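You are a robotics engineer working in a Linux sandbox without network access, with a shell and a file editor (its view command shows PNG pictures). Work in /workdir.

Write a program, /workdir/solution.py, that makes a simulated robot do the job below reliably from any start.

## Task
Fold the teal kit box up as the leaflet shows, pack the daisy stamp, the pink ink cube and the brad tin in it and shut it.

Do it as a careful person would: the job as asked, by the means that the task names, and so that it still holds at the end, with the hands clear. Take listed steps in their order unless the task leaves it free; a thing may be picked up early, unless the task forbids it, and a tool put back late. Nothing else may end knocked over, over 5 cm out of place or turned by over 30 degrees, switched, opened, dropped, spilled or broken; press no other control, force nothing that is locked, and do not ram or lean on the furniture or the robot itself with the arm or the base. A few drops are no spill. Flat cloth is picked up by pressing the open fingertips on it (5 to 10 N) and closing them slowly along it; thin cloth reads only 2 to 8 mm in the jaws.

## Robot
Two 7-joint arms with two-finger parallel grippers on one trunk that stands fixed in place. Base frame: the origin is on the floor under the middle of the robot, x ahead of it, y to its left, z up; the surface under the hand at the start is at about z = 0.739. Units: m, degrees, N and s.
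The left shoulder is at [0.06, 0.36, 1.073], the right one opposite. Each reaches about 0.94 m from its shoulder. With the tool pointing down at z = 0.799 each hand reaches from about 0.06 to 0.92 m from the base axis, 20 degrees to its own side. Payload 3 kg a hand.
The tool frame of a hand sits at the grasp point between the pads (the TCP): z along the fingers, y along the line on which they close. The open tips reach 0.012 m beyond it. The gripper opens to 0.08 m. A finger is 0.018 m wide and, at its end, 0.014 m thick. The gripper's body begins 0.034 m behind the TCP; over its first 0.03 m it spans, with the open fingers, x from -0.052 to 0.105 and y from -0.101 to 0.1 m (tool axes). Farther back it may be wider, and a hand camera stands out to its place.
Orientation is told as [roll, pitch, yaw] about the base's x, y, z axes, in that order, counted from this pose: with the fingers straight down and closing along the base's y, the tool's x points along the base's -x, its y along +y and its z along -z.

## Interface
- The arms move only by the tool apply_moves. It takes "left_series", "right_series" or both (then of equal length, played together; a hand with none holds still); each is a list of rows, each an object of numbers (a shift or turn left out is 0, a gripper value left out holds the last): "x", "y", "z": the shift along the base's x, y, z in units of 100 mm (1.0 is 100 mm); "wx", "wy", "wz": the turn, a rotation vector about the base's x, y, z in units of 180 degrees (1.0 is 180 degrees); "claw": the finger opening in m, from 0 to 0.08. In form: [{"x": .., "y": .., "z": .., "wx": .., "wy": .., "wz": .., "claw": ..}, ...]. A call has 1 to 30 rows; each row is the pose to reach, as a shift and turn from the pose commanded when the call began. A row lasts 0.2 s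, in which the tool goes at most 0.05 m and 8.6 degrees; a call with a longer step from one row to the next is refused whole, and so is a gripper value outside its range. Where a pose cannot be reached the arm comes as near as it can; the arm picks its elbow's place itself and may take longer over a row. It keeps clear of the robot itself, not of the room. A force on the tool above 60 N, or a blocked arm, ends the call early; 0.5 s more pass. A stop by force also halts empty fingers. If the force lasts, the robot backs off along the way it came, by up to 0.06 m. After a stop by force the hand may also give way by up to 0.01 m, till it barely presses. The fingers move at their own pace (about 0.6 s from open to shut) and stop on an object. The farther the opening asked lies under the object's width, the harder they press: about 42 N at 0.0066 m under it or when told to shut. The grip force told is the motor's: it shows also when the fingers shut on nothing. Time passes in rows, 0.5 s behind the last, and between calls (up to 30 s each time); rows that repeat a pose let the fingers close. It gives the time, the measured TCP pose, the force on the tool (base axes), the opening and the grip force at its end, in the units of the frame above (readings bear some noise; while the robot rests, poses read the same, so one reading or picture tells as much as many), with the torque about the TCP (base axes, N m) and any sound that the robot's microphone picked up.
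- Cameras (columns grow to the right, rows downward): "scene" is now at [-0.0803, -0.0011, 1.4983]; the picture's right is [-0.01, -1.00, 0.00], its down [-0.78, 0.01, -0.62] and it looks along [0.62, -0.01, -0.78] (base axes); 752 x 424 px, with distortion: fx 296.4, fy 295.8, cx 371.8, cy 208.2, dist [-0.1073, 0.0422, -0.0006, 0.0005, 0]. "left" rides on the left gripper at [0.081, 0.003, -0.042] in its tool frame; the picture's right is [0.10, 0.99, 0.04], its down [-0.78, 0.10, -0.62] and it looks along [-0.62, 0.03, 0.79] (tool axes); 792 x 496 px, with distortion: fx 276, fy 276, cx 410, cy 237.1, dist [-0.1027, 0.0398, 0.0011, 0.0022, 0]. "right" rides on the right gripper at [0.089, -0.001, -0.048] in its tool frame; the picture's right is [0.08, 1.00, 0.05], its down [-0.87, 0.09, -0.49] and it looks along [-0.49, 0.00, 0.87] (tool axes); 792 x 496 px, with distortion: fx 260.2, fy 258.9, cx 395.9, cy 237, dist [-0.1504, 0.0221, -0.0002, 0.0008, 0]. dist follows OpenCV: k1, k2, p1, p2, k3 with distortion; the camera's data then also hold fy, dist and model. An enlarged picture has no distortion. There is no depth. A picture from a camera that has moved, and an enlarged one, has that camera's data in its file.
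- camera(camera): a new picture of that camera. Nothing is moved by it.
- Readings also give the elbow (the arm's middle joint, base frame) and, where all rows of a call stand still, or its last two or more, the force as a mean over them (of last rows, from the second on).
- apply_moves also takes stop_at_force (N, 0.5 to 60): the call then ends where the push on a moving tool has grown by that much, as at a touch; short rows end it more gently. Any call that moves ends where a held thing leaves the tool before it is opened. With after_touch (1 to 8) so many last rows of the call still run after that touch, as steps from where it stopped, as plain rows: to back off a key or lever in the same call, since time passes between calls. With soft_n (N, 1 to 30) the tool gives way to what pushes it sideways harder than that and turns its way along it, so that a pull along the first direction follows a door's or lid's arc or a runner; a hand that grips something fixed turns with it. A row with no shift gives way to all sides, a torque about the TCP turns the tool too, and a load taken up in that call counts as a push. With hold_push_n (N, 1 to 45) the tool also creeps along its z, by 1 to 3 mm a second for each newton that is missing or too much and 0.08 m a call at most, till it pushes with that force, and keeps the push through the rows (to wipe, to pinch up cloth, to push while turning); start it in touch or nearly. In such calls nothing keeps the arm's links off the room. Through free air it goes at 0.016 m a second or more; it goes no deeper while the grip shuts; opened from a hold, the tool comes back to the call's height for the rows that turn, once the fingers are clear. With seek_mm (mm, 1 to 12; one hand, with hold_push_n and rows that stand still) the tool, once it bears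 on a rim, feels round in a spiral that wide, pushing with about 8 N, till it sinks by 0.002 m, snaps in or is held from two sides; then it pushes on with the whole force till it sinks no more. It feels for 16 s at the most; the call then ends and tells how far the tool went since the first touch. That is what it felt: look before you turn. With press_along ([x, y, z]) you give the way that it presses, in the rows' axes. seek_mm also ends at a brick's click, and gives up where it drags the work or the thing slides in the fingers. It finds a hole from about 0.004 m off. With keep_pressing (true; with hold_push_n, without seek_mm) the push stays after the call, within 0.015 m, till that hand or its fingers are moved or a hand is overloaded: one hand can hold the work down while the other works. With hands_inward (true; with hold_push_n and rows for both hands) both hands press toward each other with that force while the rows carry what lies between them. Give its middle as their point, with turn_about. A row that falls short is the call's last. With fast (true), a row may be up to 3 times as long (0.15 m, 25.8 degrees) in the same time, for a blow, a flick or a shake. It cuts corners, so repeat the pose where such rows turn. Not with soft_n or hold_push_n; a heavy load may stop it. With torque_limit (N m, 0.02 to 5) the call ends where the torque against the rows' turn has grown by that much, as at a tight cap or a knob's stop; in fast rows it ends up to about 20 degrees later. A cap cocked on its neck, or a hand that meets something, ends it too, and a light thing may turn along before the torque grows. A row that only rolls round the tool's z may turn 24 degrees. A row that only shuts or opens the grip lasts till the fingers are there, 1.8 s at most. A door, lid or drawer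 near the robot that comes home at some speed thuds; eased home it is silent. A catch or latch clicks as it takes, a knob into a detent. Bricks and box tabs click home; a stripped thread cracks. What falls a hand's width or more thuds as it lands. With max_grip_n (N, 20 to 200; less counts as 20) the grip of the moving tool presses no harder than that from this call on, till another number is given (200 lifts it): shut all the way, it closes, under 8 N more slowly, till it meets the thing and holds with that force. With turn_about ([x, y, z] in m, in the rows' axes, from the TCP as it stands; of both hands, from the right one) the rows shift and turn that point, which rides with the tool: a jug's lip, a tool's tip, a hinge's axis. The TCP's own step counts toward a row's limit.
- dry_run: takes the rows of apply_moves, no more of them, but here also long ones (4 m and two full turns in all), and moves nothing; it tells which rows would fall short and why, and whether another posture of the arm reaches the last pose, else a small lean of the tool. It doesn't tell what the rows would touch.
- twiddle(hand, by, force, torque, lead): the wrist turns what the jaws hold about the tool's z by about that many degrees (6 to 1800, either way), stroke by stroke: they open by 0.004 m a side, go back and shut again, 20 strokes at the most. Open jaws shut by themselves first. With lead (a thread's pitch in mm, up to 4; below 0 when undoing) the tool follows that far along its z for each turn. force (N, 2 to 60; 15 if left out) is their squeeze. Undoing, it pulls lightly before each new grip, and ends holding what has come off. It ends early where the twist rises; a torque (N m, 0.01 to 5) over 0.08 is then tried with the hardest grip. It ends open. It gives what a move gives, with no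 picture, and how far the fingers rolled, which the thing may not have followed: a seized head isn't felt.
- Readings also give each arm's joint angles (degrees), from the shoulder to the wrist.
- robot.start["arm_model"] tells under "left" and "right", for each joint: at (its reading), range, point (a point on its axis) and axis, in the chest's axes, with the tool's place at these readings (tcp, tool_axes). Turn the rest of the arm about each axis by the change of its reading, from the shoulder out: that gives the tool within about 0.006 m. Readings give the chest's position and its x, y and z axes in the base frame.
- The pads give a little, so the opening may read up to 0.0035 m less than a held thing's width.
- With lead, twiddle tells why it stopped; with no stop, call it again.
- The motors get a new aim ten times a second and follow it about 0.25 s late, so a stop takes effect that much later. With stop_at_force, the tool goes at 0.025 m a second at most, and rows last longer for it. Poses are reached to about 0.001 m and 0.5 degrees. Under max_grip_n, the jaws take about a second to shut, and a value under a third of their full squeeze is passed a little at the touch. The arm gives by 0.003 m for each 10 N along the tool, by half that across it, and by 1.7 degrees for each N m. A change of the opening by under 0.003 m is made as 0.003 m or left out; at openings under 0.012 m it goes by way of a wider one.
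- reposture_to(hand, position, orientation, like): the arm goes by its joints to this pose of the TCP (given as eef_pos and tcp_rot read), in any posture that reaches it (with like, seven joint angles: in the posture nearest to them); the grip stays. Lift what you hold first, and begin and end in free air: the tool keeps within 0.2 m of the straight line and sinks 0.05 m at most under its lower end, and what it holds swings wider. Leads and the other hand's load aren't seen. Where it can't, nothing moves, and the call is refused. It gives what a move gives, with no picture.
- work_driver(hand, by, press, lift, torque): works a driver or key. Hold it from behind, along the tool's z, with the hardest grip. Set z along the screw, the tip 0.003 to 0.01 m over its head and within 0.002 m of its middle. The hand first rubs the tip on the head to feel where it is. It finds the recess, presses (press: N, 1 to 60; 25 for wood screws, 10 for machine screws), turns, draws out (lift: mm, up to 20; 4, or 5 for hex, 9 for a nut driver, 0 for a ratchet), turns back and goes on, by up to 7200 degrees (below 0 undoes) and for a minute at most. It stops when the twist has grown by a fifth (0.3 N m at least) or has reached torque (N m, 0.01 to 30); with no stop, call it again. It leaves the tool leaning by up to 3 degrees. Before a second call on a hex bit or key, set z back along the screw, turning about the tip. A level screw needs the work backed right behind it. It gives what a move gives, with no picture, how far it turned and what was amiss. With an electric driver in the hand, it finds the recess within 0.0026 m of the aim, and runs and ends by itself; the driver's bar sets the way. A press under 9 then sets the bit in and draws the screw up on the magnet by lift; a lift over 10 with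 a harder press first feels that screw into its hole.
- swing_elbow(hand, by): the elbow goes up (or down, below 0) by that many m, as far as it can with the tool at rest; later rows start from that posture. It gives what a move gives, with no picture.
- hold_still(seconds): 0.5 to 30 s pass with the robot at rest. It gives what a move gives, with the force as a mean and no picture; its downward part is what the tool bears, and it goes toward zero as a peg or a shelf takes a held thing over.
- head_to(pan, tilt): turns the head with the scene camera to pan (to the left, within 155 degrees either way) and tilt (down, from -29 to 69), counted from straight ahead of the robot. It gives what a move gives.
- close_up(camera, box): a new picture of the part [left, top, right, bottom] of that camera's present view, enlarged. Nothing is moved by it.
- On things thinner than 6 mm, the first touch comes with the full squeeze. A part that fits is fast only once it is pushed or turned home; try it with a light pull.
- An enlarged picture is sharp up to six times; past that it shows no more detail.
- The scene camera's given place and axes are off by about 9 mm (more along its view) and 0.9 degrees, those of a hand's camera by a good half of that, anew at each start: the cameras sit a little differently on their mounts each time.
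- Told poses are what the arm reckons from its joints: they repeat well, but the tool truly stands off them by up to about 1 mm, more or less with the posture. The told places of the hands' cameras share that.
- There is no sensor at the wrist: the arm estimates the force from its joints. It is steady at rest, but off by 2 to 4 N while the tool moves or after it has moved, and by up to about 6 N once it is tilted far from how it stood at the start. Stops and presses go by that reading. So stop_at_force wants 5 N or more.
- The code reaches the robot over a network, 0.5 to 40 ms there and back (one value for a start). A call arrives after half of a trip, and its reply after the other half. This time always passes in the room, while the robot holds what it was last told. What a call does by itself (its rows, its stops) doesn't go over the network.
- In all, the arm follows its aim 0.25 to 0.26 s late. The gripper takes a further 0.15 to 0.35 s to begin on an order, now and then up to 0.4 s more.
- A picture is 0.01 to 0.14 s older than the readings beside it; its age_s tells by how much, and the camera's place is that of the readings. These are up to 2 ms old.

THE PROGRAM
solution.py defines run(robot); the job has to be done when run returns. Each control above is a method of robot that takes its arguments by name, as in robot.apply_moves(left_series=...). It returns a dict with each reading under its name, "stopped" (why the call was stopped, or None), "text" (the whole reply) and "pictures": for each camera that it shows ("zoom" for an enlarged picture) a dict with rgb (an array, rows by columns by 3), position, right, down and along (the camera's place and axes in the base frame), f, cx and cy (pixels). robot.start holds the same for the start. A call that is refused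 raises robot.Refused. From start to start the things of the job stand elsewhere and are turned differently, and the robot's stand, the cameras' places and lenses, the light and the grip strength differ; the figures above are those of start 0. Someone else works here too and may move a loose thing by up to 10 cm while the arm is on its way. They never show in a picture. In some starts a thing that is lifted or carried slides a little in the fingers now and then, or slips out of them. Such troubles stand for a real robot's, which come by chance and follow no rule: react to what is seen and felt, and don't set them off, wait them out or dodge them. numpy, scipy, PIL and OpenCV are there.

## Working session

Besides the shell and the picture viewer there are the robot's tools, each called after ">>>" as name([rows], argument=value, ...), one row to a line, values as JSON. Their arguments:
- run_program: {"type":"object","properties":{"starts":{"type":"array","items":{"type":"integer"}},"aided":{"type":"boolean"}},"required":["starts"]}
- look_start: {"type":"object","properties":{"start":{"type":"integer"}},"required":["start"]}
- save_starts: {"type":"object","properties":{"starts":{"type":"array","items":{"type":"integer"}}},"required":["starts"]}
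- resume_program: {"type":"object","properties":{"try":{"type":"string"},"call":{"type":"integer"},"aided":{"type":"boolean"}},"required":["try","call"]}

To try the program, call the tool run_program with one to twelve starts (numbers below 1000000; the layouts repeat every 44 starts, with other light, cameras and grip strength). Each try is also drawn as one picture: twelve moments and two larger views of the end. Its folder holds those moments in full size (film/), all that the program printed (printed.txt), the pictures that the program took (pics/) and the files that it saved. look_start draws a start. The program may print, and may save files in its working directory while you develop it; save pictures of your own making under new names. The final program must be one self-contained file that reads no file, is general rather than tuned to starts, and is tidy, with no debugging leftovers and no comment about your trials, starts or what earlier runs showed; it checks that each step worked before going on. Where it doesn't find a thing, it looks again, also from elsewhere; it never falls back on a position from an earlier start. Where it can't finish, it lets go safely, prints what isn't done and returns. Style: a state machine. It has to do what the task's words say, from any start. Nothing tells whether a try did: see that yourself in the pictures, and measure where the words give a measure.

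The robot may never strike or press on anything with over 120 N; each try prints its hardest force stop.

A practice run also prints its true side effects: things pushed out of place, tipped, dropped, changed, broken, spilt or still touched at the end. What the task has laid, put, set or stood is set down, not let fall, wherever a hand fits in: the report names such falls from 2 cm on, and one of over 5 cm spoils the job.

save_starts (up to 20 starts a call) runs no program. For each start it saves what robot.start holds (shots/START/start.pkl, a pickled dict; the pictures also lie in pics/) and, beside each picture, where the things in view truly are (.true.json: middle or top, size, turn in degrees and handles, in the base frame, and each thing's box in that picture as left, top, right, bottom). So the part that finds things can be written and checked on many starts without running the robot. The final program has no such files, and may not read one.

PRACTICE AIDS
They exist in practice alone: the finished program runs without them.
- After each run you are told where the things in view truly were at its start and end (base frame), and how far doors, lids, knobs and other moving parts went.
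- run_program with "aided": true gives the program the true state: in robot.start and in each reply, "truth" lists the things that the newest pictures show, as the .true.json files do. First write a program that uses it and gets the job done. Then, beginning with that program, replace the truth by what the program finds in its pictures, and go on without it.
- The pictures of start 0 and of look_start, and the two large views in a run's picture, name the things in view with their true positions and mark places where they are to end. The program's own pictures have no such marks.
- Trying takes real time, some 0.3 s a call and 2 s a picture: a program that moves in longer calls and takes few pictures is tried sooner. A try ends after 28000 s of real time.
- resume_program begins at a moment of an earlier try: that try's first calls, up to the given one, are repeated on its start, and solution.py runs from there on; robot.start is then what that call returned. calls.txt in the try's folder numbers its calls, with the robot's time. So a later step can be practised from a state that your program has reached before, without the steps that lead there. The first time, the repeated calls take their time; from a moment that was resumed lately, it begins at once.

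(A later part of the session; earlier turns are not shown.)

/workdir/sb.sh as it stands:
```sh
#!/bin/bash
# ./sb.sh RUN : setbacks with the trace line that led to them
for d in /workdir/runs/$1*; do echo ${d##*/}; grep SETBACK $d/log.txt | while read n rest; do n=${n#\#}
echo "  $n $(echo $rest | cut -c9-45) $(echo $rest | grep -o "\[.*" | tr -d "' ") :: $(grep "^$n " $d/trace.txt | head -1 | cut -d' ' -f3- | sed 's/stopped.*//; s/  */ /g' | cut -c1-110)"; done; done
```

```bash
cd /workdir && cat -n src/h_job.py
```

```text
     1	# ---------------------------------------------------------------------------------------------- folding
     2	
     3	SIDES_SITE = Site((-120, -100, -80), {hand: [(s * 130, 190), (s * 190, 0), (s * 74, -118)] for hand, s in SIDE.items()},
     4	                  FLOOR + mirrored([(165, 0), (100, 230)]), mirrored([(175, 0)]))
     5	FRONT_SITE = Site((-200, -175, -145), {"left": [(-52, -220), (-105, -110), (-52, -57)], "right": [(0, 180), (115, 0)]},
     6	                  FLOOR + [(0, 140), (-52, -200)], [(-52, -210), (-52, -245)])
     7	BACK_SITE = Site((-150, -135, -110), {"right": [(0, -68), (0, 300)]}, FLOOR + [(0, 200)], [(0, 400)])
     8	LID_SITE = Site((-130, -105, -60), {"left": [(-80, 200), (-170, 212)], "right": [(170, 212), (45, 350), (0, -68)]},
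     9	                mirrored([(150, 212), (45, 320), (60, 0)]), mirrored([(162, 212), (45, 335)]) + [(45, 385)])
    10	PACK_SITE = Site((-195, -183, -180), {"left": mirrored([(55, 0)]), "right": [(55, 300), (55, 200)]},
    11	                 mirrored([(110, -100), (110, 100)]), [(0, 470), (0, -100)])
    12	
    13	
    14	def rising(angle):
    15	    """The way that starts along the box's y and is turned up by the angle."""
    16	    return np.array([0, cosd(angle), sind(angle)])
    17	
    18	
    19	def front_grasp(tilt=0.0):
    20	    """The grasp on the front wall while the tray is tilted back about the back wall's crease."""
    21	    return compose(pivot(BACK_HINGE, rx(-tilt)), (np.array([0, FRONT_Y, 30.0]), tool(0)))
    22	
    23	
    24	def on_inner_wall(front, top, far, off=HALF_CARD):
    25	    """A point on the outside of the inner wall, with the front wall and the wall's top folded by these angles."""
    26	    return (np.array([0, -71.6, HALF_CARD]) + 49.1 * rising(180 - front) + 6.7 * rising(180 - front - top / 2)
    27	            + far * rising(180 - front - top) + off * rising(270 - front - top))
    28	
    29	
    30	def on_lid(slope):
    31	    """The open right hand pushes the lid, which rises at the slope; at last its rear finger backs the back wall."""
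    32	    wall, far = np.interp(slope, [30, 45, 90, 125], [30, 40, 70, 90]), np.interp(slope, [90, 128, 152, 180], [122, 85, 70, 73])
    33	    point = BACK_HINGE + WALL * rising(wall) + far * rising(slope) + HALF_CARD * rising(slope - 90)
    34	    if slope < 152:
    35	        lean = np.interp(slope, [40, 90, 128, 152], [25, 42, 42, 38])
    36	    else:
    37	        lean = np.degrees(np.arccos(min((73.6 - point[1]) / 80, 0.96)))
    38	    return put(point, rx(-lean) @ tool(0), (0, np.interp(180 - slope - lean, [-6, 6], [40, 40 + FINGER]), TIP))
    39	
    40	
    41	def on_flap(slope, fold):
    42	    """The left fingertips on the outside of the flap, folded that far under the lid."""
    43	    point = BACK_HINGE + WALL * UP + LID * rising(slope) + 28 * rising(slope + fold) + 5.5 * rising(slope + fold - 90)
    44	    return put_corner(np.maximum(point, (0, -np.inf, 66)), tool(90, -58), (0, 1, 0))
    45	
    46	
    47	class Folder(Bench):
    48	    """The folds of the leaflet."""
    49	
    50	    def catch_edge(self, hand, beside):
    51	        """Sets the back of a finger firmly against a flat edge; beside gives its pose by distance and height.
    52	
    53	        Returns how much deeper than usual the finger had to go for that.
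    54	        """
    55	        self.go(hand, [beside(7, 40), beside(7, 4)], step=25)
    56	        self.go(hand, [beside(5, 0.3), beside(2, 0.3)], step=1.3)
    57	        height = 0.3 - np.clip(self.local(self.arms.pose(hand))[0][2] - beside(2, 0.5)[0][2], 0, 1)
    58	        self.go(hand, beside(-7, height), step=1.3)
    59	        push = length(self.arms.force(hand)[:2])
    60	        if push < 5:
    61	            raise Setback("the finger did not catch the edge of the card")
    62	        deeper = np.clip((13.5 - push) / 1.5, 0, 3)
    63	        self.go(hand, beside(-7 - deeper, height), step=1.3)
    64	        return deeper
    65	
    66	    def crease(self, hand, name, along, top, holder, sideways=False):
    67	        """Folds a panel up from the table to the top angle and holds it there, so that the crease sets.
    68	
    69	        The back of a finger first catches the panel's edge and lifts it; the finger then goes under it and pushes.
    70	        """
    71	        panel = PANELS[name]
    72	        out = np.cross(UP, np.append(panel.axis, 0))
    73	        hinge = np.append(panel.hinge, 0) + along * np.abs(np.append(panel.axis, 0))
    74	        width = ((panel.outline - hinge) @ out).max()
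    75	
    76	        def back(far, height, lean=0.0):
    77	            axes = turn(lean * np.cross(UP, out)) @ tool(0 if sideways else -90)
    78	            return put_back(hinge + far * out + height * UP, axes, -out)
    79	
    80	        def tip(far, height, lean=12.0):
    81	            if sideways:
    82	                return back(far, height, 0.8 * lean)
    83	            return put_corner(hinge + far * out + height * UP, tool(bearing(out), lean), -out)
    84	
    85	        def arc(angle, far, off):
    86	            return far * cosd(angle) + off * sind(angle), HALF_CARD + far * sind(angle) - off * cosd(angle)
    87	
    88	        def lifting(angle, short):
    89	            return back(*arc(angle, width - short, 1.2), np.interp(angle, [0, 25, 70], [0, 3, 15]))
    90	
    91	        def pushing(angle):
    92	            lean, depth = np.interp(angle, [90, 130], [12, 26]), np.interp(angle, [50, 100], [8, 11])
    93	            far, height = np.add(arc(angle, width, HALF_CARD), arc(max(angle, 90 - lean), -depth, rounding))
    94	            return tip(far, max(height - HALF_CARD, rounding + 3.5), lean)
    95	
    96	        rounding = 0 if sideways else 4
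    97	        self.approach(hand, back(width + 8, 75), 0, [back(width, 0), tip(width, 8), pushing(top), tip(45, 75)])
    98	        self.glance(hand)
    99	        hinge = hinge + UP * self.feel(hand, back(width + 8, 0))
   100	        self.go(hand, back(width + (8 if sideways else 30), 75))
   101	        self.hold(HAND[-SIDE[hand]], *holder)
   102	        self.box["lid"] = 0
   103	        self.glance(hand)
   104	        if self.box[name] < 22:
   105	            deeper = self.catch_edge(hand, lambda off, height: back(width + off, height))
   106	            self.go(hand, [lifting(min(angle, 60), 8.5 + deeper) for angle in (2, 4, 7, *range(10, 86, 5))])
   107	            self.go(hand, [lifting(48, 6), lifting(36, 2), lifting(28, -4), back(width + 10, 16)])
   108	        self.go(hand, [tip(width + 10, 16), tip(width + 10, rounding + 6), tip(width + 10, rounding + 4)])
   109	        self.go(hand, [tip(width + 5, rounding + 3.5), *map(pushing, np.linspace(18, top, 22))])
   110	        self.arms.wait(8)
   111	        self.go(hand, [*map(pushing, np.linspace(top, 0.45 * top, 10)), tip(45, 75)])
   112	        self.box[name] = 0.6 * top
   113	
   114	    def raise_side(self, hand):
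   115	        s = SIDE[hand]
   116	        if max(self.box["left side"], self.box["right side"]) < 10:
   117	            self.slide_blank(SIDES_SITE)
   118	        self.crease(hand, f"{hand} side", 0, 138, ((-25 * s, 0, 3), tool(90 + 90 * s, 10), 60))
   119	
   120	    def turn_ears(self, hand):
   121	        """Takes each ear of a side between the fingers and turns it far enough round to spring back square."""
   122	        s, ends = SIDE[hand], {-1: f"{hand} front ear", 1: f"{hand} back ear"}
   123	        lean = 90 - self.box[f"{hand} side"]
   124	
   125	        def fork(e, angle, up=0):
   126	            axes = ry(s * np.interp(angle, [0, 70, 140], [lean, 5, 0])) @ rz(s * e * angle)
   127	            return compose((np.array([s * 86.5, e * 68.2, HALF_CARD]), axes),
   128	                           (np.array([0, e * 44, 40 + up]), tool(90 - 90 * s - 90 * s * e)))
   129	
   130	        if abs(wrap(self.box["yaw"] - SIDES_SITE.yaws[1])) > 35:
   131	            self.drag_to(SIDES_SITE)
   132	        self.hold(HAND[-s], (-96 * s, 190, 3), tool(90 + 90 * s, 16), 56, 24)
   133	        for e, name in ends.items():
   134	            start = self.box[name]
   135	            if start < 82:
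   136	                self.rise(hand)
   137	                self.approach(hand, fork(e, start, 45), 36, [fork(e, 75), fork(e, 150)])
   138	                self.glance(hand)
   139	                self.go(hand, fork(e, start), step=20)
   140	                self.arms.grip(hand, 5)
   141	                self.go(hand, [fork(e, angle) for angle in np.linspace(start, 150, 24)])
   142	                self.arms.wait(9)
   143	                self.go(hand, [fork(e, angle) for angle in np.linspace(150, 88, 10)])
   144	                self.arms.grip(hand, 30)
   145	                self.go(hand, fork(e, 88, 50))
   146	                self.box[name] = 88
   147	
   148	    def lock_front(self):
   149	        """Raises the front wall, rolls it over the ears and squeezes it until its tabs click into the slots."""
   150	        spread = 34
   151	        if self.locked:
   152	            self.locked, self.box["inner"] = False, 0
   153	            self.survey("front", "top")
   154	
   155	        def finger(point, lean=0.0, aside=0.0, inside=False):
   156	            axes = rx(lean) @ tool(180, aside)
   157	            edge = (-spread / 2 if inside else spread / 2 + FINGER) * np.sign(axes[1, 1])
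   158	            return put(np.add(point, (-52, 0, 0)), axes, (5 * (aside > 0), edge, TIP))
   159	
   160	        def lifting(front, far):
   161	            return finger(on_inner_wall(front, min(20, 2 * front), far, 1.2) + ground * UP, front / 8)
   162	
   163	        def astride(y, height):
   164	            return put((-50, y, height), tool(180))
   165	
   166	        def rolling(front, top, off=HALF_CARD):
   167	            lean = np.clip((front + top - 140) / 3, 0, 15)
   168	            return finger(on_inner_wall(front, top, max(42 - 0.15 * front, 36.5), off), max(lean, 3), lean)
   169	
   170	        self.drag_to(FRONT_SITE)
   171	        self.approach("left", finger((0, -186, 75)), spread, [finger((0, -74, 14), 15, 15, True), astride(-61, 10)])
   172	        self.glance("left")
   173	        start, rolled = self.box["front"], self.box["top"] + 12
   174	        if start < 25:
   175	            ground = self.feel("left", finger((0, -186, 0)))
   176	            self.go("left", finger((0, -186, 75)))
   177	            self.hold("right", (0, 135, 3), tool(90, 12), 80)
   178	            self.glance("left")
   179	            deeper = self.catch_edge("left", lambda off, height: finger((0, -178 - off, ground + height)))
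   180	            self.go("left", [lifting(min(front, 30), 42 - deeper) for front in (0.6, 1.4, *np.arange(2.5, 43, 2.5))])
   181	            self.go("left", [lifting(22, 45), lifting(15, 50), lifting(12, 56), *(finger((0, -188, z)) for z in (25, 8))])
   182	            path = [finger((0, -176, 8)), *(rolling(a, max(min(25, 2 * a), 5 + a / 2)) for a in np.linspace(4, 90, 20))]
   183	        else:
   184	            path = [rolling(start, rolled, 40), rolling(start, rolled, 15),
   185	                    *(rolling(a, max(rolled, 5 + a / 2)) for a in np.linspace(start, 90, 12))]
   186	        self.hold("right", (0, 77, RIM - 1), tool(90, 10), 80, 20, near=start < 25)
   187	        self.arms.press("right", 28, gap=72, rows=6)
   188	        self.go("left", path)
   189	        self.go("left", [rolling(90, max(a, rolled * (start >= 25))) for a in range(55, 96, 5)])
   190	        self.go("left", [finger((0, -74, height), 15, 15, True) for height in (36, 14)], step=2)
   191	        self.rise("right")
   192	        self.go("left", astride(-74 + spread / 2, 18), step=3, swing=4)
   193	        self.go("left", astride(-61, 18), 25)
   194	        self.go("left", astride(-61, 10), step=2)
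   195	        clicks = self.arms.clicks
   196	        for _ in range(4):
   197	            self.go("left", astride(-66, 10), 0, step=1)
   198	            self.arms.grip("left", 0)
   199	            if self.arms.gap("left") < 6:
   200	                raise Setback("the front wall did not come up with the finger")
   201	            if self.arms.gap("left") < 11:
   202	                self.arms.press("left", 22, rows=8, keep=False)
   203	            self.arms.grip("left", 24)
   204	            if self.arms.clicks >= clicks + 2:
   205	                break
   206	        else:
   207	            raise Setback("the tabs did not click into their slots")
   208	        self.locked = True
   209	        self.box.update({"front": 90, "left side": 89, "right side": 89, **HIDDEN_BY_LOCK})
   210	
   211	    def tilt_tray(self, start, end):
   212	        self.go("right", [shifted(front_grasp(tilt), -0.7 * sind(tilt) * UP) for tilt in np.linspace(start, end, 18)])
   213	
   214	    def raise_back(self):
   215	        """Creases the back wall by standing the tray on it, and leaves the tray tilted, with the lid on the table."""
   216	        places = self.way_to(BACK_SITE)
   217	        self.pinch(front_grasp(), [self.moved(front_grasp(tilt), places[-1]) for tilt in (0, 45, 88)])
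   218	        self.steer({"right": front_grasp()}, places)
   219	        self.tilt_tray(0, 88)
   220	        self.arms.wait(8)
   221	        self.tilt_tray(88, 0)
   222	        self.box["back"] = 44
   223	        self.steer({"right": front_grasp()}, self.way_to(LID_SITE))
   224	        self.tilt_tray(0, 44)
   225	        self.box["tipped"] = True
   226	        self.unpinch(front_grasp(44))
   227	
   228	    def fold_wing(self, hand):
   229	        s = SIDE[hand]
   230	        self.crease(hand, f"{hand} wing", 212, 153, ((-35 * s, 200, 3), tool(90 + 90 * s, 12), 20))
   231	
   232	    def fold_flap(self):
   233	        self.crease("right", "flap", 45, 104, ((-35, 205, 3), tool(180, 12), 20), sideways=True)
   234	
   235	    def set_upright(self):
   236	        tilt = self.box["back"] * self.box["tipped"]
   237	        places = self.way_to(PACK_SITE)
   238	        self.pinch(front_grasp(tilt), [front_grasp(), self.moved(front_grasp(), places[-1])])
   239	        self.tilt_tray(tilt, 0)
   240	        self.box["tipped"] = False
   241	        self.steer({"right": front_grasp()}, places)
   242	        self.unpinch(front_grasp())
   243	
   244	    def shut(self):
   245	        """The left hand holds the tray and then tucks the flap in while the right hand brings the lid down."""
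   246	        def over_front(y, height):
   247	            return put_corner((0, y, height), tool(90, -58), -UP)
   248	
   249	        start = self.box["back"] + self.box["lid"] - 8
   250	        self.hold("left", (0, FRONT_Y, RIM), tool(90, -58), 40, 18)
   251	        self.approach("right", shifted(on_lid(start), (0, 35, 60)), 80, [on_lid(slope) for slope in (90, 150, 180)])
   252	        self.go("right", [shifted(on_lid(start), (0, 35, 0)), on_lid(start)], step=20)
   253	        self.go("right", [on_lid(slope) for slope in np.linspace(start, 128, 16)])
   254	        self.go("right", [on_lid(slope) for slope in np.linspace(128, 151, 12)])
   255	        self.go("left", over_front(FRONT_Y, 64), step=3)
   256	        self.go("left", [over_front(-125, 64), over_front(-125, 90)], step=15)
   257	        self.go("left", [on_flap(151, fold) for fold in np.linspace(45, 108, 11)], step=6)
   258	        self.arms.move({"right": [self.world(on_lid(slope)) for slope in (153, 156, 159)],
   259	                        "left": [self.world(on_flap(slope, 108)) for slope in (153, 156, 159)]})
   260	        self.go("right", [on_lid(slope) for slope in (161, 164, 167, 170)])
   261	        self.go("left", shifted(on_flap(159, 108), (0, -40, 10)))
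   262	        self.go("right", [on_lid(slope) for slope in np.linspace(170, 181, 7)], guard=25)
   263	        self.arms.wait(8)
   264	        self.go("right", shifted(on_lid(180), (0, 15, 80)), step=20)
   265	        self.box.update({"back": 90, "lid": 90, "flap": 90, "left wing": 90, "right wing": 90})
   266	
   267	
```

```bash
cd /workdir && cat src/i_pack.py src/j_run.py dev/hook.py
```

```text
# ---------------------------------------------------------------------------------------------- packing

Grasp = namedtuple("Grasp", "pose width outline")
TRAY = oblong(173, 137)
GRIP_HEIGHT, CARRY_LIFT, HOVER_LIFT, PLAY = 20.5, 57.0, 70.0, 14.0


class Job(Folder):
    """Adds the packing to the folds. The left hand packs."""

    def off_tray(self, points):
        return outside_by(flat(points), TRAY @ rz(self.box["yaw"]).T + box_frame(self.box)[0])

    def ground(self, place):
        """The point of the table, the board or the tray's floor under the place."""
        rise = BOARD_HEIGHT * (outside_by(flat(place), self.table.board) < 0) + 3 * (self.off_tray(place) < 0)
        return np.append(place[:2], self.box["z"] + rise)

    def look_for(self, name):
        """Looks down on the board, and from there on toward the box, until the good shows; notes all it sees."""
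        board, box = self.ground(self.table.board.mean(0)), box_frame(self.box)[0]
        self.goods.pop(name, None)
        self.rise("left")
        for share, camera in ((0, 90), (0.4, 20), (0.9, 90), (-0.3, 45), (0, 135), (1.3, 45)):
            spot = board + share * (box - board)
            self.arms.take_posture("left", self.roomy("left", *put(spot + 260 * UP, tool(camera, -27), (81, 0, -42))))
            self.arms.grip("left", 80)
            view = self.view("left")
            seen = {each: find_good(view, each, spot, 230) for each in GOODS if each not in self.packed}
            self.goods.update({each: found for each, found in seen.items() if found.score > 0.2})
            if name in self.goods:
                return
        raise Setback(f"the {name} is not in sight")

    def room(self, name, grasp, pose):
        """The room round the open fingers and the good between them if the grasp stood at the pose."""
        def pads(thick):
            pad = around(oblong(18, thick), 4) + [0, (grasp.width + PLAY + thick) / 2, 0]
            return np.r_[pad, -pad, around(grasp.outline, 5)] @ pose[1].T + pose[0]

        others = [outside_by(flat(pads(FINGER)), found.corners) for each, found in self.goods.items() if each != name]
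        return np.concatenate([np.abs(self.off_tray(pads(26))) - 3, *others]).min()

    def slot(self, name, grasp):
        """The pose that sets the good down in the tray, with room round it and near its own slot."""
        axes = tool(self.box["yaw"] + 180 * (grasp.pose[1][0, 0] > 0))
        spots = sorted(itertools.product(range(-60, 61, 4), range(-14, 19, 8)),
                       key=lambda spot: np.hypot(spot[0] - GOODS[name].slot, spot[1] - 2))
        poses = [(self.world((np.append(spot, 3 + GRIP_HEIGHT), axes))[0], axes) for spot in spots]
        return max(poses, key=lambda pose: min(self.room(name, grasp, pose), 5))

    def grasp(self, name, camera):
        found, axes = self.goods[name], tool(camera)
        outline = (found.corners - found.place) @ axes
        return Grasp((self.ground(found.place) + GRIP_HEIGHT * UP, axes), np.ptp(outline[:, 1]), outline)

    def choose_grasp(self, name):
        def merit(grasp):
            hand = np.array([(0, 105, 0), (0, -105, 0), (110, 0, 0)]) @ grasp.pose[1].T + grasp.pose[0]
            room = min(self.room(name, grasp._replace(outline=grasp.outline / 9), grasp.pose),
                       inside_by(flat(hand), [self.table.leaflet]).min())
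            home = box_frame(self.box)[0], tool(self.box["yaw"] + 180 * (grasp.pose[1][0, 0] > 0))
            ease = self.arms.best_posture("left", [shifted(pose, HOVER_LIFT * UP) for pose in (grasp.pose, home)])[0]
            return 3 * min(room, 8) + min(ease, 10) + ease / 10 + grasp.width / 4

        turns = range(0, 360, 90 if GOODS[name].turns > 1 else 20)
        return max((self.grasp(name, self.goods[name].yaw + angle) for angle in turns), key=merit)

    def check_below(self, name, place):
        """Finds the good exactly from where the left hand hovers over it."""
        self.arms.wait(0.5)
        self.goods[name] = find_good(self.view("left"), name, self.ground(place), 14)
        if self.goods[name].score < 0.2:
            raise Setback(f"the {name} is not under the hand")

    def pick(self, name):
        grasp = self.choose_grasp(name)
        hover, home = (self.local(shifted(pose, HOVER_LIFT * UP)) for pose in (grasp.pose, self.slot(name, grasp)))
        self.approach("left", hover, 80, [home])
        self.check_below(name, grasp.pose[0])
        camera = bearing(grasp.pose[1][:, 0])
        grasp = self.grasp(name, camera + wrap(4 * (self.goods[name].yaw - camera)) / 4 * (GOODS[name].turns > 1))
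        self.arms.move({"left": shifted(grasp.pose, 22 * UP)}, {"left": grasp.width + PLAY}, step=15)
        if self.arms.lower("left", grasp.pose) > 4:
            raise Setback(f"the fingers met something on their way to the {name}")
        self.arms.grip("left", 0)
        if abs(self.arms.gap("left") + 1.5 - grasp.width) > 6:
            raise Setback(f"the fingers did not close squarely on the {name}")
        return grasp

    def set_down(self, name, grasp, pose):
        """Carries the good over the pose and lowers it until it stands. Tells whether it stood where it should."""
        self.arms.move({"left": [shifted(end, (self.box["z"] + 3 + GRIP_HEIGHT + CARRY_LIFT - end[0][2]) * UP)
                                 for end in (self.arms.pose("left"), pose)]}, step=30)
        above = self.arms.gap("left") > 15 and self.arms.lower("left", shifted(pose, -3 * UP))
        if self.arms.gap("left") < 15:
            raise Setback(f"the {name} slipped out of the fingers")
        if above > 13:
            return False
        self.arms.grip("left", grasp.width + PLAY - 3)
        self.arms.move({"left": shifted(pose, HOVER_LIFT * UP)}, step=15)
        return True

    def pack(self, name):
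        self.park("right")
        self.look_for(name)
        grasp = self.pick(name)
        slot = self.slot(name, grasp)
        if not self.set_down(name, grasp, slot):
            self.set_down(name, grasp, grasp.pose)
            raise Setback(f"something is in the way of the {name}")
        self.arms.grip("left", 80)
        self.check_below(name, slot[0])
        self.packed.add(name)


# ---------------------------------------------------------------------------------------------- the state machine

Step = namedtuple("Step", "action creases reached")
MOST_TRIES, MOST_SETBACKS = 6, 25


def steps_of(job):
    """The steps in the leaflet's order: what is done, which creases are then measured, and when to go on."""
    def folding(action, least, *creases, also=()):
        return Step(action, creases + also, lambda: min(job.box[name] for name in creases) > least)

    def shut():
        return job.box["back"] > 82 and job.box["back"] + job.box["lid"] > 174 and job.box["flap"] > 60

    return {
        "find the box": Step(job.look_round, (), lambda: job.table is not None),
        **{f"raise the {hand} side": folding(partial(job.raise_side, hand), 74, f"{hand} side") for hand in SIDE},
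        **{f"turn the {hand} ears in": folding(partial(job.turn_ears, hand), 79, f"{hand} front ear",
                                               f"{hand} back ear", also=(f"{hand} side",)) for hand in SIDE},
        "lock the front wall": Step(job.lock_front, ("front", "top", *BACK_EARS),
                                    lambda: job.locked and job.box["front"] > 75),
        "raise the back wall": Step(job.raise_back, REAR,
                                    lambda: job.box["back"] > 25 and (job.box["tipped"] or job.box["flap"] > 30)),
        **{f"fold the {hand} wing": folding(partial(job.fold_wing, hand), 84, f"{hand} wing", also=REAR)
           for hand in SIDE},
        "fold the flap": folding(job.fold_flap, 30, "flap", also=REAR),
        "set the tray upright": Step(job.set_upright, REAR, lambda: not job.box["tipped"]),
        **{f"pack the {name}": Step(partial(job.pack, name), (), lambda name=name: name in job.packed)
           for name in GOODS},
        "shut the lid": Step(job.shut, (*REAR, "flap"), shut),
    }


def run(robot):
    """Goes round the states act, check and choose; a setback leads by way of let go back to check."""
    job, tries, setbacks = Job(robot), Counter(), 0
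    steps = steps_of(job)
    undone, state = list(steps), "act"
    while state != "end":
        try:
            if state == "act":
                tries[undone[0]] += 1
                steps[undone[0]].action()
                state = "check"
            elif state == "let go":
                job.let_go()
                state = "check" if job.table else "choose"
            elif state == "check":
                job.survey(*steps[undone[0]].creases)
                state = "choose"
            elif state == "choose":
                undone = [name for name, step in steps.items() if not step.reached()]
                state = "act" if undone and tries[undone[0]] < MOST_TRIES else "stand back"
            else:
                job.let_go()
                job.park(*SIDE)
                state = "end"
        except Setback as setback:
            print(f"Setback in the state {state}: {setback}")
            setbacks += 1
            state = "end" if state == "stand back" else "let go" if setbacks < MOST_SETBACKS else "stand back"
    print(f"Not done: {', '.join(undone)}." if undone else "The box is folded, packed and shut.")


# ---- dev hook
import pickle, base64, traceback, time
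SH={'right side':'RS','left side':'LS','right front ear':'RFE','left front ear':'LFE','right back ear':'RBE','left back ear':'LBE','front':'FW','top':'WT','inner':'IW','back':'BW','lid':'LID','right wing':'RW','left wing':'LW','flap':'FL'}
TN={**{k:k for k in SH},'front':'front wall','top':'wall top','inner':'inner wall','back':'back wall','right wing':'right lid wing','left wing':'left lid wing','flap':'lid flap'}
class Quit(BaseException): pass
def say(*a,f='log.txt'): open(f,'a').write(' '.join(str(x) for x in a)+'\n')
def fv(v,d=1): return '('+','.join(f'{x:.{d}f}' for x in v)+')'
class Spy:
    def __init__(s,r):
        s._r=r; s.start=r.start; s.Refused=r.Refused; s.n=0; s.T={}; s.A={}; s.job=None; s.bx=''; s.take(r.start); s.k=0
    def take(s,r):
        for t in r.get('truth') or []:
            o=s.T.get(t['name']); s.T[t['name']]=t
            if o and t['name'] in GOODS and (length(np.subtract(o['centre'],t['centre']))>.003 or abs(o['tilt']-t['tilt'])>3):
                d=np.subtract(t['centre'],r.get('left_eef_pos',[0,0,0]))*1000
                say(s.n,' ',t['name'],fv(np.array(t['centre'])*1000,0),t['yaw'],f"t{t['tilt']}",'rel',fv(d,0),f='trace.txt' if length(d)<25 else 'log.txt')
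    def true(s):
        b=s.T.get('teal kit box')
        if not b: return None
        B=flat_blank(b['centre'][0]*1000,b['centre'][1]*1000,s.job.box['z'],b['yaw'])
        for k in SH:
            if 'teal kit box '+TN[k] in s.T: B[k]=s.T['teal kit box '+TN[k]]['now']
        if b['tilt']>4:
            B['tipped']=True; d=rz(B['yaw'])@[0,71.6*(1-cosd(b['tilt'])),0]; B['x']-=d[0]; B['y']-=d[1]
        return B
    def err(s):
        B=s.true(); b=s.job.box
        return np.r_[(rz(-b['yaw'])@[B['x']-b['x'],B['y']-b['y'],0])[:2],wrap(B['yaw']-b['yaw'])]
    def __getattr__(s,name):
        f=getattr(s._r,name)
        def call(**k):
            r=f(**k); s.n+=1; s.take(r)
            if name in('camera','close_up') or not s.job: return r
            st=[x for x in traceback.extract_stack() if x.name in vars(Job) or x.name in vars(Folder) or x.name in ('look_round','slide_blank','survey')]
            hs=[h for h in SIDE if h+'_series' in k or k.get('hand')==h] or [h for h in SIDE if r[h+'_eef_pos'][2]<.9]
            o,B=box_frame(s.job.box); tb=s.true(); a=bx=''
            if tb:
                A={v:round(tb[k]) for k,v in SH.items()}; a=' '.join(f'{k}={v}' for k,v in A.items() if abs(s.A.get(k,0)-v)>1)
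                s.A.update({k:v for k,v in A.items() if abs(s.A.get(k,0)-v)>1}); bx='box'+fv(s.err(),0).replace('-0','0')+(f" t{s.T['teal kit box']['tilt']}" if s.T['teal kit box']['tilt'] else '')
                if bx==s.bx: bx=''
                else: s.bx=bx
            snd=[l[:150] for l in r['text'].split('\n') if any(w in l for w in ('heard','short'))]
            say(s.n,*[r[h+'_joint angles'] for h in SIDE],k.get('like',''),f='joints.txt')
            say(s.n,f'{st[-1].name[:6]}:{st[-1].lineno}' if st else '',name[:4] if name!='apply_moves' else 'P' if 'hold_push_n' in k else '',
                *[h[0].upper()+fv(B.T@(np.array(r[h+'_eef_pos'])*1000-o))+'F'+fv(B.T@r[h+'_ft_force'],0)+f"g{r[h+'_finger_gap']*1000:.0f}" for h in hs],'|',a,bx,(r['stopped'] or '')[:100],snd or '',f='trace.txt')
            return r
        return call
_run,_states,_init,_survey,_glance,_all=run,steps_of,Bench.__init__,Bench.survey,Bench.glance,Bench.view_all_round
_View=View.__init__
def _view(s,camera,picture,mount): _View(s,camera,picture,mount); s.picture={**picture,'rgb':cv2.imencode('.png',np.asarray(picture['rgb'],np.uint8))[1]}
View.__init__=_view
def keep(tag,job,views,**k):
    spy.k+=1; pickle.dump(dict(pics=[(v.camera,v.picture) for v in views],mounts=job.mounts,box=dict(job.box),true=spy.true(),T=spy.T,**k),open(f'{tag}_{spy.n:03d}.pkl','wb'))
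def init(s,robot):
    _init(s,robot); spy.job=s
    if BLOB:
        d=pickle.loads(base64.b64decode(BLOB)); spy.n=d.pop('n'); s.arms.aim=d.pop('aim'); t=d.pop('table'); s.arms.wall=d.pop('wall'); d['goods']={k:Found(*v) for k,v in d['goods'].items()}
        s.table=Table.__new__(Table); vars(s.table).update(t); vars(s).update(d); s.overview=s.view('scene')
def report(s,tag,creases=()):
    B=spy.true(); b=s.box
    say(f'#{spy.n}',tag,fv([b[k] for k in PLACE],0) if tag!='glance' else '','err'+fv(spy.err()) if B else '',*[f"{SH[k]}={b[k]:.0f}"+(f"/{B[k]:.0f}" if B else '') for k in SH if k in creases or B and tag!='glance' and abs(B[k]-b[k])>6],f='log.txt' if tag!='glance' or B and np.abs(spy.err()).max()>2.5 else 'trace.txt')
    if B and OPT.get('cheat') and tag!='glance':
        if np.abs(spy.err()).max()>4 or B['tipped']!=b['tipped']: say('  CHEAT place'); b.update({k:B[k] for k in PLACE+('tipped',)})
        for k in SH:
            if abs(B[k]-b[k])>6: say('  CHEAT',k); b[k]=B[k]
def survey(s,*creases):
    spy.creases=creases
    try: _survey(s,*creases)
    except Setback as e:
        say('survey failed',e)
        if not OPT.get('cheat') or 'made out' not in str(e): raise
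    report(s,'survey',creases)
def allround(s,*a):
    V=_all(s,*a); keep('cal' if a else 'sv',s,V,creases=vars(spy).get('creases',())); return V
_bview=Bench.view
def bview(s,camera): spy.view=_bview(s,camera); return spy.view
def glance(s,hand):
    b=dict(s.box)
    try: _glance(s,hand)
    finally: keep('gl',s,[spy.view],before=b)
    report(s,'glance')
_find=find_good
def find_good(view,name,near,reach):
    f=_find(view,name,near,reach); t=spy.T.get(name); keep('gd',spy.job,[view],near=near,reach=reach); k=GOODS[name].turns
    say(f'#{spy.n} find',name,reach,f'{f.score:.2f}',*([fv(f.place[:2]-1000*np.array(t['centre'][:2])),round((f.yaw-t['yaw']+k/2)%k-k/2)] if t else [fv(f.place,0)]),f='trace.txt'); return f
Bench.__init__,Bench.survey,Bench.glance,Bench.view_all_round,Bench.view=init,survey,glance,allround,bview
def steps_of(job):
    def wrapd(name,action):
        def f():
            if name==OPT.get('until'): raise Quit()
            say(f"#{spy.n} {job.arms.reading['clock']:.0f}s == {name}"); say('==',name,f='trace.txt')
            if job.table:
                d={k:v for k,v in vars(job).items() if k not in('arms','overview')}
                d['goods']={k:tuple(v) for k,v in job.goods.items()}
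                d.update(n=spy.n,wall=job.arms.wall,aim=job.arms.aim,table={k:v for k,v in vars(job.table).items() if k not in('view','grid','rgb','off_blank')})
                say(f'{spy.n}|{name}|'+base64.b64encode(pickle.dumps(d)).decode(),f='states.txt')
            try: return action()
            except Setback as e:
                say(f'#{spy.n} SETBACK',e,[f'{x.name}:{x.lineno}' for x in traceback.extract_tb(e.__traceback__)][1:4])
                if OPT.get('strict'): raise Quit()
                raise
        return f
    return {n:s._replace(action=wrapd(n,s.action)) for n,s in _states(job).items()}
def run(robot):
    global spy
    spy=Spy(robot)
    try: _run(spy)
    except Quit: pass
    except Exception: say(traceback.format_exc())
    B=spy.true(); say(f"#{spy.n} END {spy.job.arms.reading['clock']:.0f}s",*([f'{v}={B[k]:.0f}' for k,v in SH.items()] if B else []))
_go=Bench.go
def go(s,hand,path,gap=None,**k):
    _go(s,hand,path,gap,**k); fr=traceback.extract_stack()[-2]; T=OPT.get('trip',{}); key=round(spy.start['left_eef_pos'][0],4)
    if key in T and T[key] and T[key][0]==fr.lineno: T[key].pop(0); raise Setback('TRIPPED')
Bench.go=go
if OPT.get('extra'): exec(OPT['extra'])
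```

```bash
cd /workdir && ./sb.sh 050; cat runs/050_start12*/log.txt | cut -c1-170
```

```text
050_start0
  266 the front wall did not come up with t [lock_front:1280] ::  L(-50.7,-65.9,22.0)F(-1,0,0)g3 | 
050_start12
  240 stopped in row 14 (left hand): the fo [lock_front:1270,go:1642,go:875] ::  L(-52.3,-57.5,70.8)F(0,-3,5)g34 | RS=86 LFE=92 RBE=82 LBE=84 FW=76 WT=83 IW=7 box(-4,5,-1) 
  282 stopped in row 13 (left hand): the fo [lock_front:1270,go:1642,go:875] ::  L(-52.7,-55.5,70.3)F(-2,-1,4)g34 | LFE=100 RBE=78 LBE=80 FW=89 WT=72 box(-2,1,0) 
  623 TRIPPED ['shut:1334', 'go:1643'] [shut:1334,go:1643] ::  R(0.0,49.4,71.7)F(3,-2,0)g80 | WT=92 LID=59 FL=54 
  664 stopped in row 4 (right hand): the fo [raise_back:1297,pinch:1059,approach:881] ::  R(-7.7,-46.9,171.2)F(-1,-1,4)g43 | LBE=92 BW=57 LID=64 FL=25 box(-8,-54,8) 
  678 the box is no longer where it was ['r [raise_back:1297,pinch:1060,glance:1608] :: 
  702 the box is no longer where it was ['r [raise_back:1297,pinch:1060,glance:1608] :: 
050_start19
  49 stopped in row 4 (right hand): the fo [raise_side:1197,slide_blank:1042,steer:1053] ::  L(-94.7,-27.8,16.4)F(1,-1,-0)g0 R(87.3,33.4,16.2)F(-1,0,0)g8 | box(-2,1,4) 
  267 the front wall did not come up with t [lock_front:1280] ::  L(-50.6,-65.9,21.9)F(-0,1,0)g3 | 
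  322 the tabs did not click into their slo [lock_front:1287] ::  L(-52.7,-66.2,21.1)F(-0,1,2)g25 | WT=65 IW=97 BW=0 box(-4,-4,0) 
  374 stopped in row 21 (left hand): the fo [lock_front:1270,go:1642,go:875] ::  L(-54.3,-60.8,57.3)F(-2,-2,4)g36 | RS=86 RFE=91 FW=90 WT=37 IW=68 box(-3,-1,0) 
  459 stopped in row 17 (left hand): the fo [lock_front:1270,go:1642,go:875] ::  L(-53.9,-61.0,57.1)F(-2,1,4)g36 | RS=86 FW=90 WT=36 IW=70 box(-3,0,0) 
  500 the tabs did not click into their slo [lock_front:1287] ::  L(-52.3,-66.6,21.0)F(1,0,3)g25 | WT=64 IW=99 box(-1,-3,1) 
  568 stopped in row 4 (left hand): the for [raise_side:1198,crease:1181,hold:952] ::  L(-21.4,0.0,38.8)F(-1,-1,3)g60 | WT=37 IW=65 
  637 stopped in row 17 (left hand): the fo [lock_front:1270,go:1642,go:875] ::  L(-53.2,-59.7,56.7)F(-2,2,3)g34 | RBE=107 LBE=92 FW=90 WT=39 IW=69 box(-10,1,-1) 
050_start33
  131 stopped in row 2 (right hand): the fo [raise_side:1198,crease:1186,go:1642] ::  L(-146.9,2.2,12.3)F(1,-0,2)g0 | box(4,0,-1) 
  429 stopped in row 3 (right hand): the fo [fold_wing:1310,crease:1179,feel:940] :: P R(144.4,211.6,12.0)F(2,0,4)g0 | 
050_start5
  144 stopped in row 3 (left hand): the for [raise_side:1198,crease:1186,go:1642] ::  R(145.5,0.1,13.1)F(0,0,-0)g0 | box(-4,2,0) 
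  308 TRIPPED ['lock_front:1274', 'go:1643' [lock_front:1274,go:1643] ::  L(-50.2,-61.3,22.0)F(-1,1,-2)g25 | 
  617 the fingers did not close squarely on [pack:1454,pick:1435] ::  L(-71.8,-220.7,26.4)F(-2,-2,-3)g46 | 
  640 the fingers did not close squarely on [pack:1454,pick:1435] ::  L(-71.6,-219.8,26.1)F(-2,-1,-1)g46 | 
  663 the fingers did not close squarely on [pack:1454,pick:1435] ::  L(-71.1,-218.4,26.2)F(-3,-1,-2)g46 | 
  686 the fingers did not close squarely on [pack:1454,pick:1435] ::  L(-70.0,-217.7,26.5)F(-2,-0,-2)g46 | 
  709 the fingers did not close squarely on [pack:1454,pick:1435] ::  L(-68.9,-216.6,26.2)F(-1,-0,-2)g46 | 
  732 the fingers did not close squarely on [pack:1454,pick:1435] ::  L(-68.1,-215.8,26.4)F(-2,-2,-1)g46 | 
050_start7
  90 stopped in row 3 (left hand): the for [raise_side:1198,crease:1185,catch_edge:1143] ::  R(146.0,0.1,12.8)F(-0,-0,-0)g0 | box(-6,1,-1) 
  248 TRIPPED ['lock_front:1268', 'go:1643' [lock_front:1268,go:1643] ::  L(-52.4,-72.7,93.0)F(-2,-0,2)g34 | RFE=89 LFE=89 RBE=85 FW=83 WT=46 IW=12 box(-1,1,0) 
#0 0s == find the box
#40 survey (464,-176,-69) err(0.5,0.3,-0.5)
#40 62s == raise the left side
#58 survey (505,-209,-79) err(-0.1,-0.2,-0.5)
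#90 survey (507,-210,-79) err(0.2,0.3,-0.5) LS=78/80
#90 146s == raise the right side
#122 survey (508,-210,-80) err(0.4,-0.6,-0.4) RS=80/80
#122 207s == turn the left ears in
#158 survey (508,-211,-79) err(0.4,0.2,-0.6) LS=80/80 LFE=87/86 LBE=86/87
#158 283s == turn the right ears in
#166 glance  err(2.7,2.4,-0.5)
#195 survey (509,-211,-79) err(0.5,-0.2,-0.6) RS=79/79 RFE=86/85 RBE=86/86
#195 360s == lock the front wall
#214 survey (521,-271,-165) err(-0.2,-0.0,-0.1)
#240 SETBACK stopped in row 14 (left hand): the force on the tool passed its limit at 62 N (the readings are from after the stop); the commanded pose is now the measured 
#251 survey (526,-274,-165) err(0.3,0.4,0.5) RBE=82/81 LBE=85/84 FW=42/41 WT=52/50
#251 455s == lock the front wall
#270 survey (580,-136,-180) err(0.2,0.0,-0.0)
#282 SETBACK stopped in row 13 (left hand): the force on the tool passed its limit at 64 N (the readings are from after the stop); the commanded pose is now the measured 
#293 survey (584,-136,-180) err(-0.4,0.0,0.4) RBE=80/78 LBE=83/81 FW=49/48 WT=51/50
#293 524s == lock the front wall
#326 survey (589,-139,-180) err(-0.1,-0.9,0.2) RBE=74/73 LBE=77/74 FW=84/89 WT=89/84
#326 578s == turn the left ears in
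#345 survey (521,-195,-80) err(0.1,-1.2,-0.3)
#369 survey (522,-195,-80) err(-0.7,-0.9,-0.3) LS=89/89 LFE=90/90 LBE=89/88
#369 658s == turn the right ears in
#393 survey (523,-195,-80) err(-0.1,-0.5,-0.3) RS=89/89 RFE=90/90 RBE=87/86
#393 701s == raise the back wall
#398 glance  err(3.4,-2.5,-0.2)
#417 survey (386,-139,-100) err(-0.6,-0.5,-0.5) BW=41/41 LID=0/-0
#417 760s == fold the left wing
#449 survey (387,-138,-100) err(-1.1,-0.0,-0.1) BW=41/41 LID=0/-0 LW=88/89
#449 820s == fold the right wing
#481 survey (388,-139,-100) err(-0.5,-0.9,-0.3) BW=41/41 LID=0/-0 RW=89/88
#481 882s == fold the flap
#513 survey (388,-137,-100) err(-1.1,-0.4,0.2) BW=40/40 LID=0/-0 FL=54/54
#513 944s == set the tray upright
#533 survey (476,-137,-180) err(0.2,-1.7,0.0) BW=40/38 LID=-2/-0
#533 980s == pack the daisy stamp
#560 survey (476,-137,-180) err(0.4,-0.7,0.1)
#560 1031s == pack the pink ink cube
#587 survey (476,-137,-180) err(0.4,-0.7,0.1)
#587 1078s == pack the brad tin
#614 survey (476,-137,-180) err(0.4,-0.7,0.1)
#614 1121s == shut the lid
#623 SETBACK TRIPPED ['shut:1334', 'go:1643']
625   daisy stamp (527,-132,758) 89.0 t0 rel (50,-89,-88)
625   pink ink cube (477,-133,758) -1.0 t0 rel (0,-90,-88)
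625   brad tin (426,-132,757) 156.0 t0 rel (-51,-89,-89)
626   daisy stamp (527,-119,758) 89.0 t0 rel (50,-130,-202)
626   pink ink cube (477,-119,758) -1.0 t0 rel (0,-130,-202)
626   brad tin (426,-119,757) 156.0 t0 rel (-51,-130,-203)
#634 survey (476,-118,-180) err(0.8,-1.9,0.2) BW=36/46 LID=16/18 FL=48/47
#634 1159s == shut the lid
652   daisy stamp (528,-113,758) 89.0 t0 rel (52,-104,-67)
652   pink ink cube (477,-114,758) -1.0 t0 rel (1,-105,-67)
652   brad tin (426,-114,757) 156.0 t0 rel (-50,-105,-68)
survey failed reposture_to was refused: it found no way there; nothing moved
#661 survey (476,-112,-180) err(0.2,-2.6,0.1) IW=91/85 BW=54/52 LID=51/54 FL=-1/-5
#661 1218s == raise the back wall
663   daisy stamp (529,-68,758) 97.0 t0 rel (49,-518,-267)
663   pink ink cube (478,-76,758) 7.0 t0 rel (-2,-526,-267)
663   brad tin (427,-81,757) 162.0 t0 rel (-53,-531,-268)
664   daisy stamp (536,-55,758) 97.0 t0 rel (56,-505,-267)
664   pink ink cube (485,-63,758) 7.0 t0 rel (5,-513,-267)
664   brad tin (434,-68,757) 163.0 t0 rel (-46,-518,-268)
#664 SETBACK stopped in row 4 (right hand): the force on the tool passed its limit at 92 N (the readings are from after the stop); the commanded pose is now the measured 
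666   daisy stamp (539,-55,758) 100.0 t0 rel (59,-505,-267)
666   pink ink cube (489,-65,758) 9.0 t0 rel (9,-515,-267)
666   brad tin (436,-72,757) 164.0 t0 rel (-44,-522,-268)
#673 survey (487,-61,-171) err(1.0,-0.4,0.6) BW=10/10 LID=51/49 FL=-1/12
#673 1241s == raise the back wall
675   daisy stamp (538,-24,782) 101.0 t20 rel (58,-474,-243)
675   pink ink cube (480,8,766) 10.0 t20 rel (-1,-442,-259)
675   brad tin (430,-5,767) 162.0 t20 rel (-50,-455,-258)
676   daisy stamp (530,93,758) 97.0 t0 rel (50,-357,-267)
676   pink ink cube (473,111,758) 14.0 t0 rel (-7,-339,-267)
676   brad tin (425,85,757) 164.0 t0 rel (-55,-365,-268)
677   daisy stamp (527,95,758) 97.0 t0 rel (47,-355,-267)
677   pink ink cube (470,112,758) 14.0 t0 rel (-10,-338,-267)
677   brad tin (422,86,757) 164.0 t0 rel (-58,-364,-268)
#678 SETBACK the box is no longer where it was ['raise_back:1297', 'pinch:1060', 'glance:1608']
679   daisy stamp (526,97,764) 97.0 t5 rel (46,-353,-261)
679   pink ink cube (470,114,762) 14.0 t5 rel (-11,-336,-263)
679   brad tin (422,88,762) 164.0 t5 rel (-58,-362,-263)
680   daisy stamp (523,92,758) 95.0 t0 rel (42,-358,-267)
680   pink ink cube (467,114,758) 12.0 t0 rel (-14,-336,-267)
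680   brad tin (415,118,757) 163.0 t0 rel (-66,-332,-268)
#697 survey (473,82,-173) err(0.3,-2.6,-0.1) BW=13/13 LID=47/45 FL=-1/56
#697 1277s == raise the back wall
699   daisy stamp (532,101,758) 101.0 t0 rel (52,-349,-267)
699   pink ink cube (474,116,758) 19.0 t0 rel (-7,-334,-267)
699   brad tin (421,114,757) 169.0 t0 rel (-60,-336,-268)
#702 SETBACK the box is no longer where it was ['raise_back:1297', 'pinch:1060', 'glance:1608']
#712 survey (483,86,-167) err(1.2,-2.6,-0.3) BW=13/14 LID=46/42 FL=-1/64
#712 1300s == raise the back wall
#717 glance  err(1.2,-2.9,-0.5)
719   pink ink cube (472,128,758) 18.0 t0 rel (-8,-321,-267)
719   brad tin (422,109,757) 168.0 t0 rel (-58,-340,-268)
720   daisy stamp (562,-245,758) 113.0 t0 rel (82,-695,-267)
720   pink ink cube (497,-229,758) 30.0 t0 rel (17,-679,-267)
720   brad tin (452,-258,757) -180.0 t0 rel (-28,-708,-268)
721   daisy stamp (550,-96,758) 118.0 t0 rel (70,-545,-267)
721   pink ink cube (483,-84,758) 34.0 t0 rel (3,-533,-267)
721   brad tin (441,-117,757) -176.0 t0 rel (-39,-566,-268)
722   daisy stamp (588,-164,777) 130.0 t86 rel (108,-614,-248)
722   pink ink cube (551,-217,759) 31.0 t175 rel (71,-667,-266)
722   brad tin (499,-216,775) -152.0 t86 rel (19,-666,-250)
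724   daisy stamp (571,-133,758) 124.0 t0 rel (91,-582,-267)
724   pink ink cube (538,-193,767) 30.0 t144 rel (58,-642,-258)
724   brad tin (484,-186,757) 178.0 t0 rel (4,-635,-268)
725   daisy stamp (412,-84,760) 169.0 t1 rel (-68,-533,-265)
725   pink ink cube (430,-150,770) 75.0 t143 rel (-50,-599,-255)
725   brad tin (388,-182,759) -137.0 t1 rel (-92,-631,-266)
726   daisy stamp (425,-89,773) 170.0 t42 rel (-55,-538,-252)
726   pink ink cube (442,-154,758) 75.0 t180 rel (-38,-604,-267)
726   brad tin (401,-186,771) -129.0 t42 rel (-79,-636,-254)
727   daisy stamp (410,-85,758) 169.0 t0 rel (-70,-534,-267)
727   pink ink cube (427,-150,765) 75.0 t153 rel (-53,-599,-260)
727   brad tin (387,-183,757) -136.0 t0 rel (-93,-632,-268)
728   daisy stamp (427,-89,758) 169.0 t0 rel (-53,-538,-267)
728   pink ink cube (443,-154,765) 75.0 t156 rel (-37,-603,-260)
728   brad tin (403,-187,757) -136.0 t0 rel (-77,-636,-268)
#737 survey (375,-128,-105) err(0.1,-4.3,-0.0) BW=34/31 LID=38/39 FL=-1/57
#737 1363s == raise the back wall
#742 glance  err(3.6,-3.4,-0.2)
744   daisy stamp (431,-90,758) 169.0 t0 rel (-49,-539,-267)
745   daisy stamp (697,-173,758) 139.0 t0 rel (217,-622,-267)
745   pink ink cube (661,-217,758) 45.0 t180 rel (181,-666,-267)
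745   brad tin (627,-244,757) -166.0 t0 rel (147,-693,-268)
746   daisy stamp (511,-147,758) 139.0 t0 rel (31,-596,-267)
746   pink ink cube (474,-191,758) 45.0 t180 rel (-6,-641,-267)
746   brad tin (440,-218,757) -166.0 t0 rel (-40,-668,-268)
747   daisy stamp (538,-176,776) 148.0 t88 rel (58,-626,-249)
747   pink ink cube (504,-223,767) 45.0 t90 rel (24,-673,-258)
747   brad tin (465,-248,775) -136.0 t88 rel (-15,-698,-250)
749   daisy stamp (510,-148,758) 139.0 t0 rel (30,-598,-267)
749   pink ink cube (477,-193,758) 45.0 t180 rel (-3,-643,-267)
749   brad tin (442,-220,757) -166.0 t0 rel (-38,-670,-268)
750   daisy stamp (437,-96,758) 174.0 t0 rel (-43,-546,-267)
750   pink ink cube (436,-153,758) 80.0 t180 rel (-44,-602,-267)
750   brad tin (422,-195,757) -132.0 t0 rel (-58,-645,-268)
751   daisy stamp (453,-99,774) 175.0 t44 rel (-27,-548,-251)
751   pink ink cube (450,-156,768) 80.0 t136 rel (-30,-606,-257)
751   brad tin (437,-198,772) -124.0 t44 rel (-43,-648,-253)
752   daisy stamp (436,-97,758) 174.0 t0 rel (-44,-546,-267)
752   pink ink cube (435,-153,758) 80.0 t180 rel (-45,-602,-267)
752   brad tin (421,-196,757) -131.0 t0 rel (-59,-646,-268)
753   daisy stamp (457,-100,758) 174.0 t0 rel (-23,-549,-267)
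753   pink ink cube (456,-157,758) 80.0 t180 rel (-24,-606,-267)
753   brad tin (442,-199,757) -131.0 t0 rel (-38,-648,-268)
#762 survey (409,-143,-100) err(-0.2,-4.3,-0.2) BW=37/34 LID=38/39 FL=-1/58
#764 END 1433s RS=90 LS=90 RFE=90 LFE=90 RBE=85 LBE=86 FW=89 WT=90 IW=89 BW=34 LID=39 RW=88 LW=88 FL=58
```

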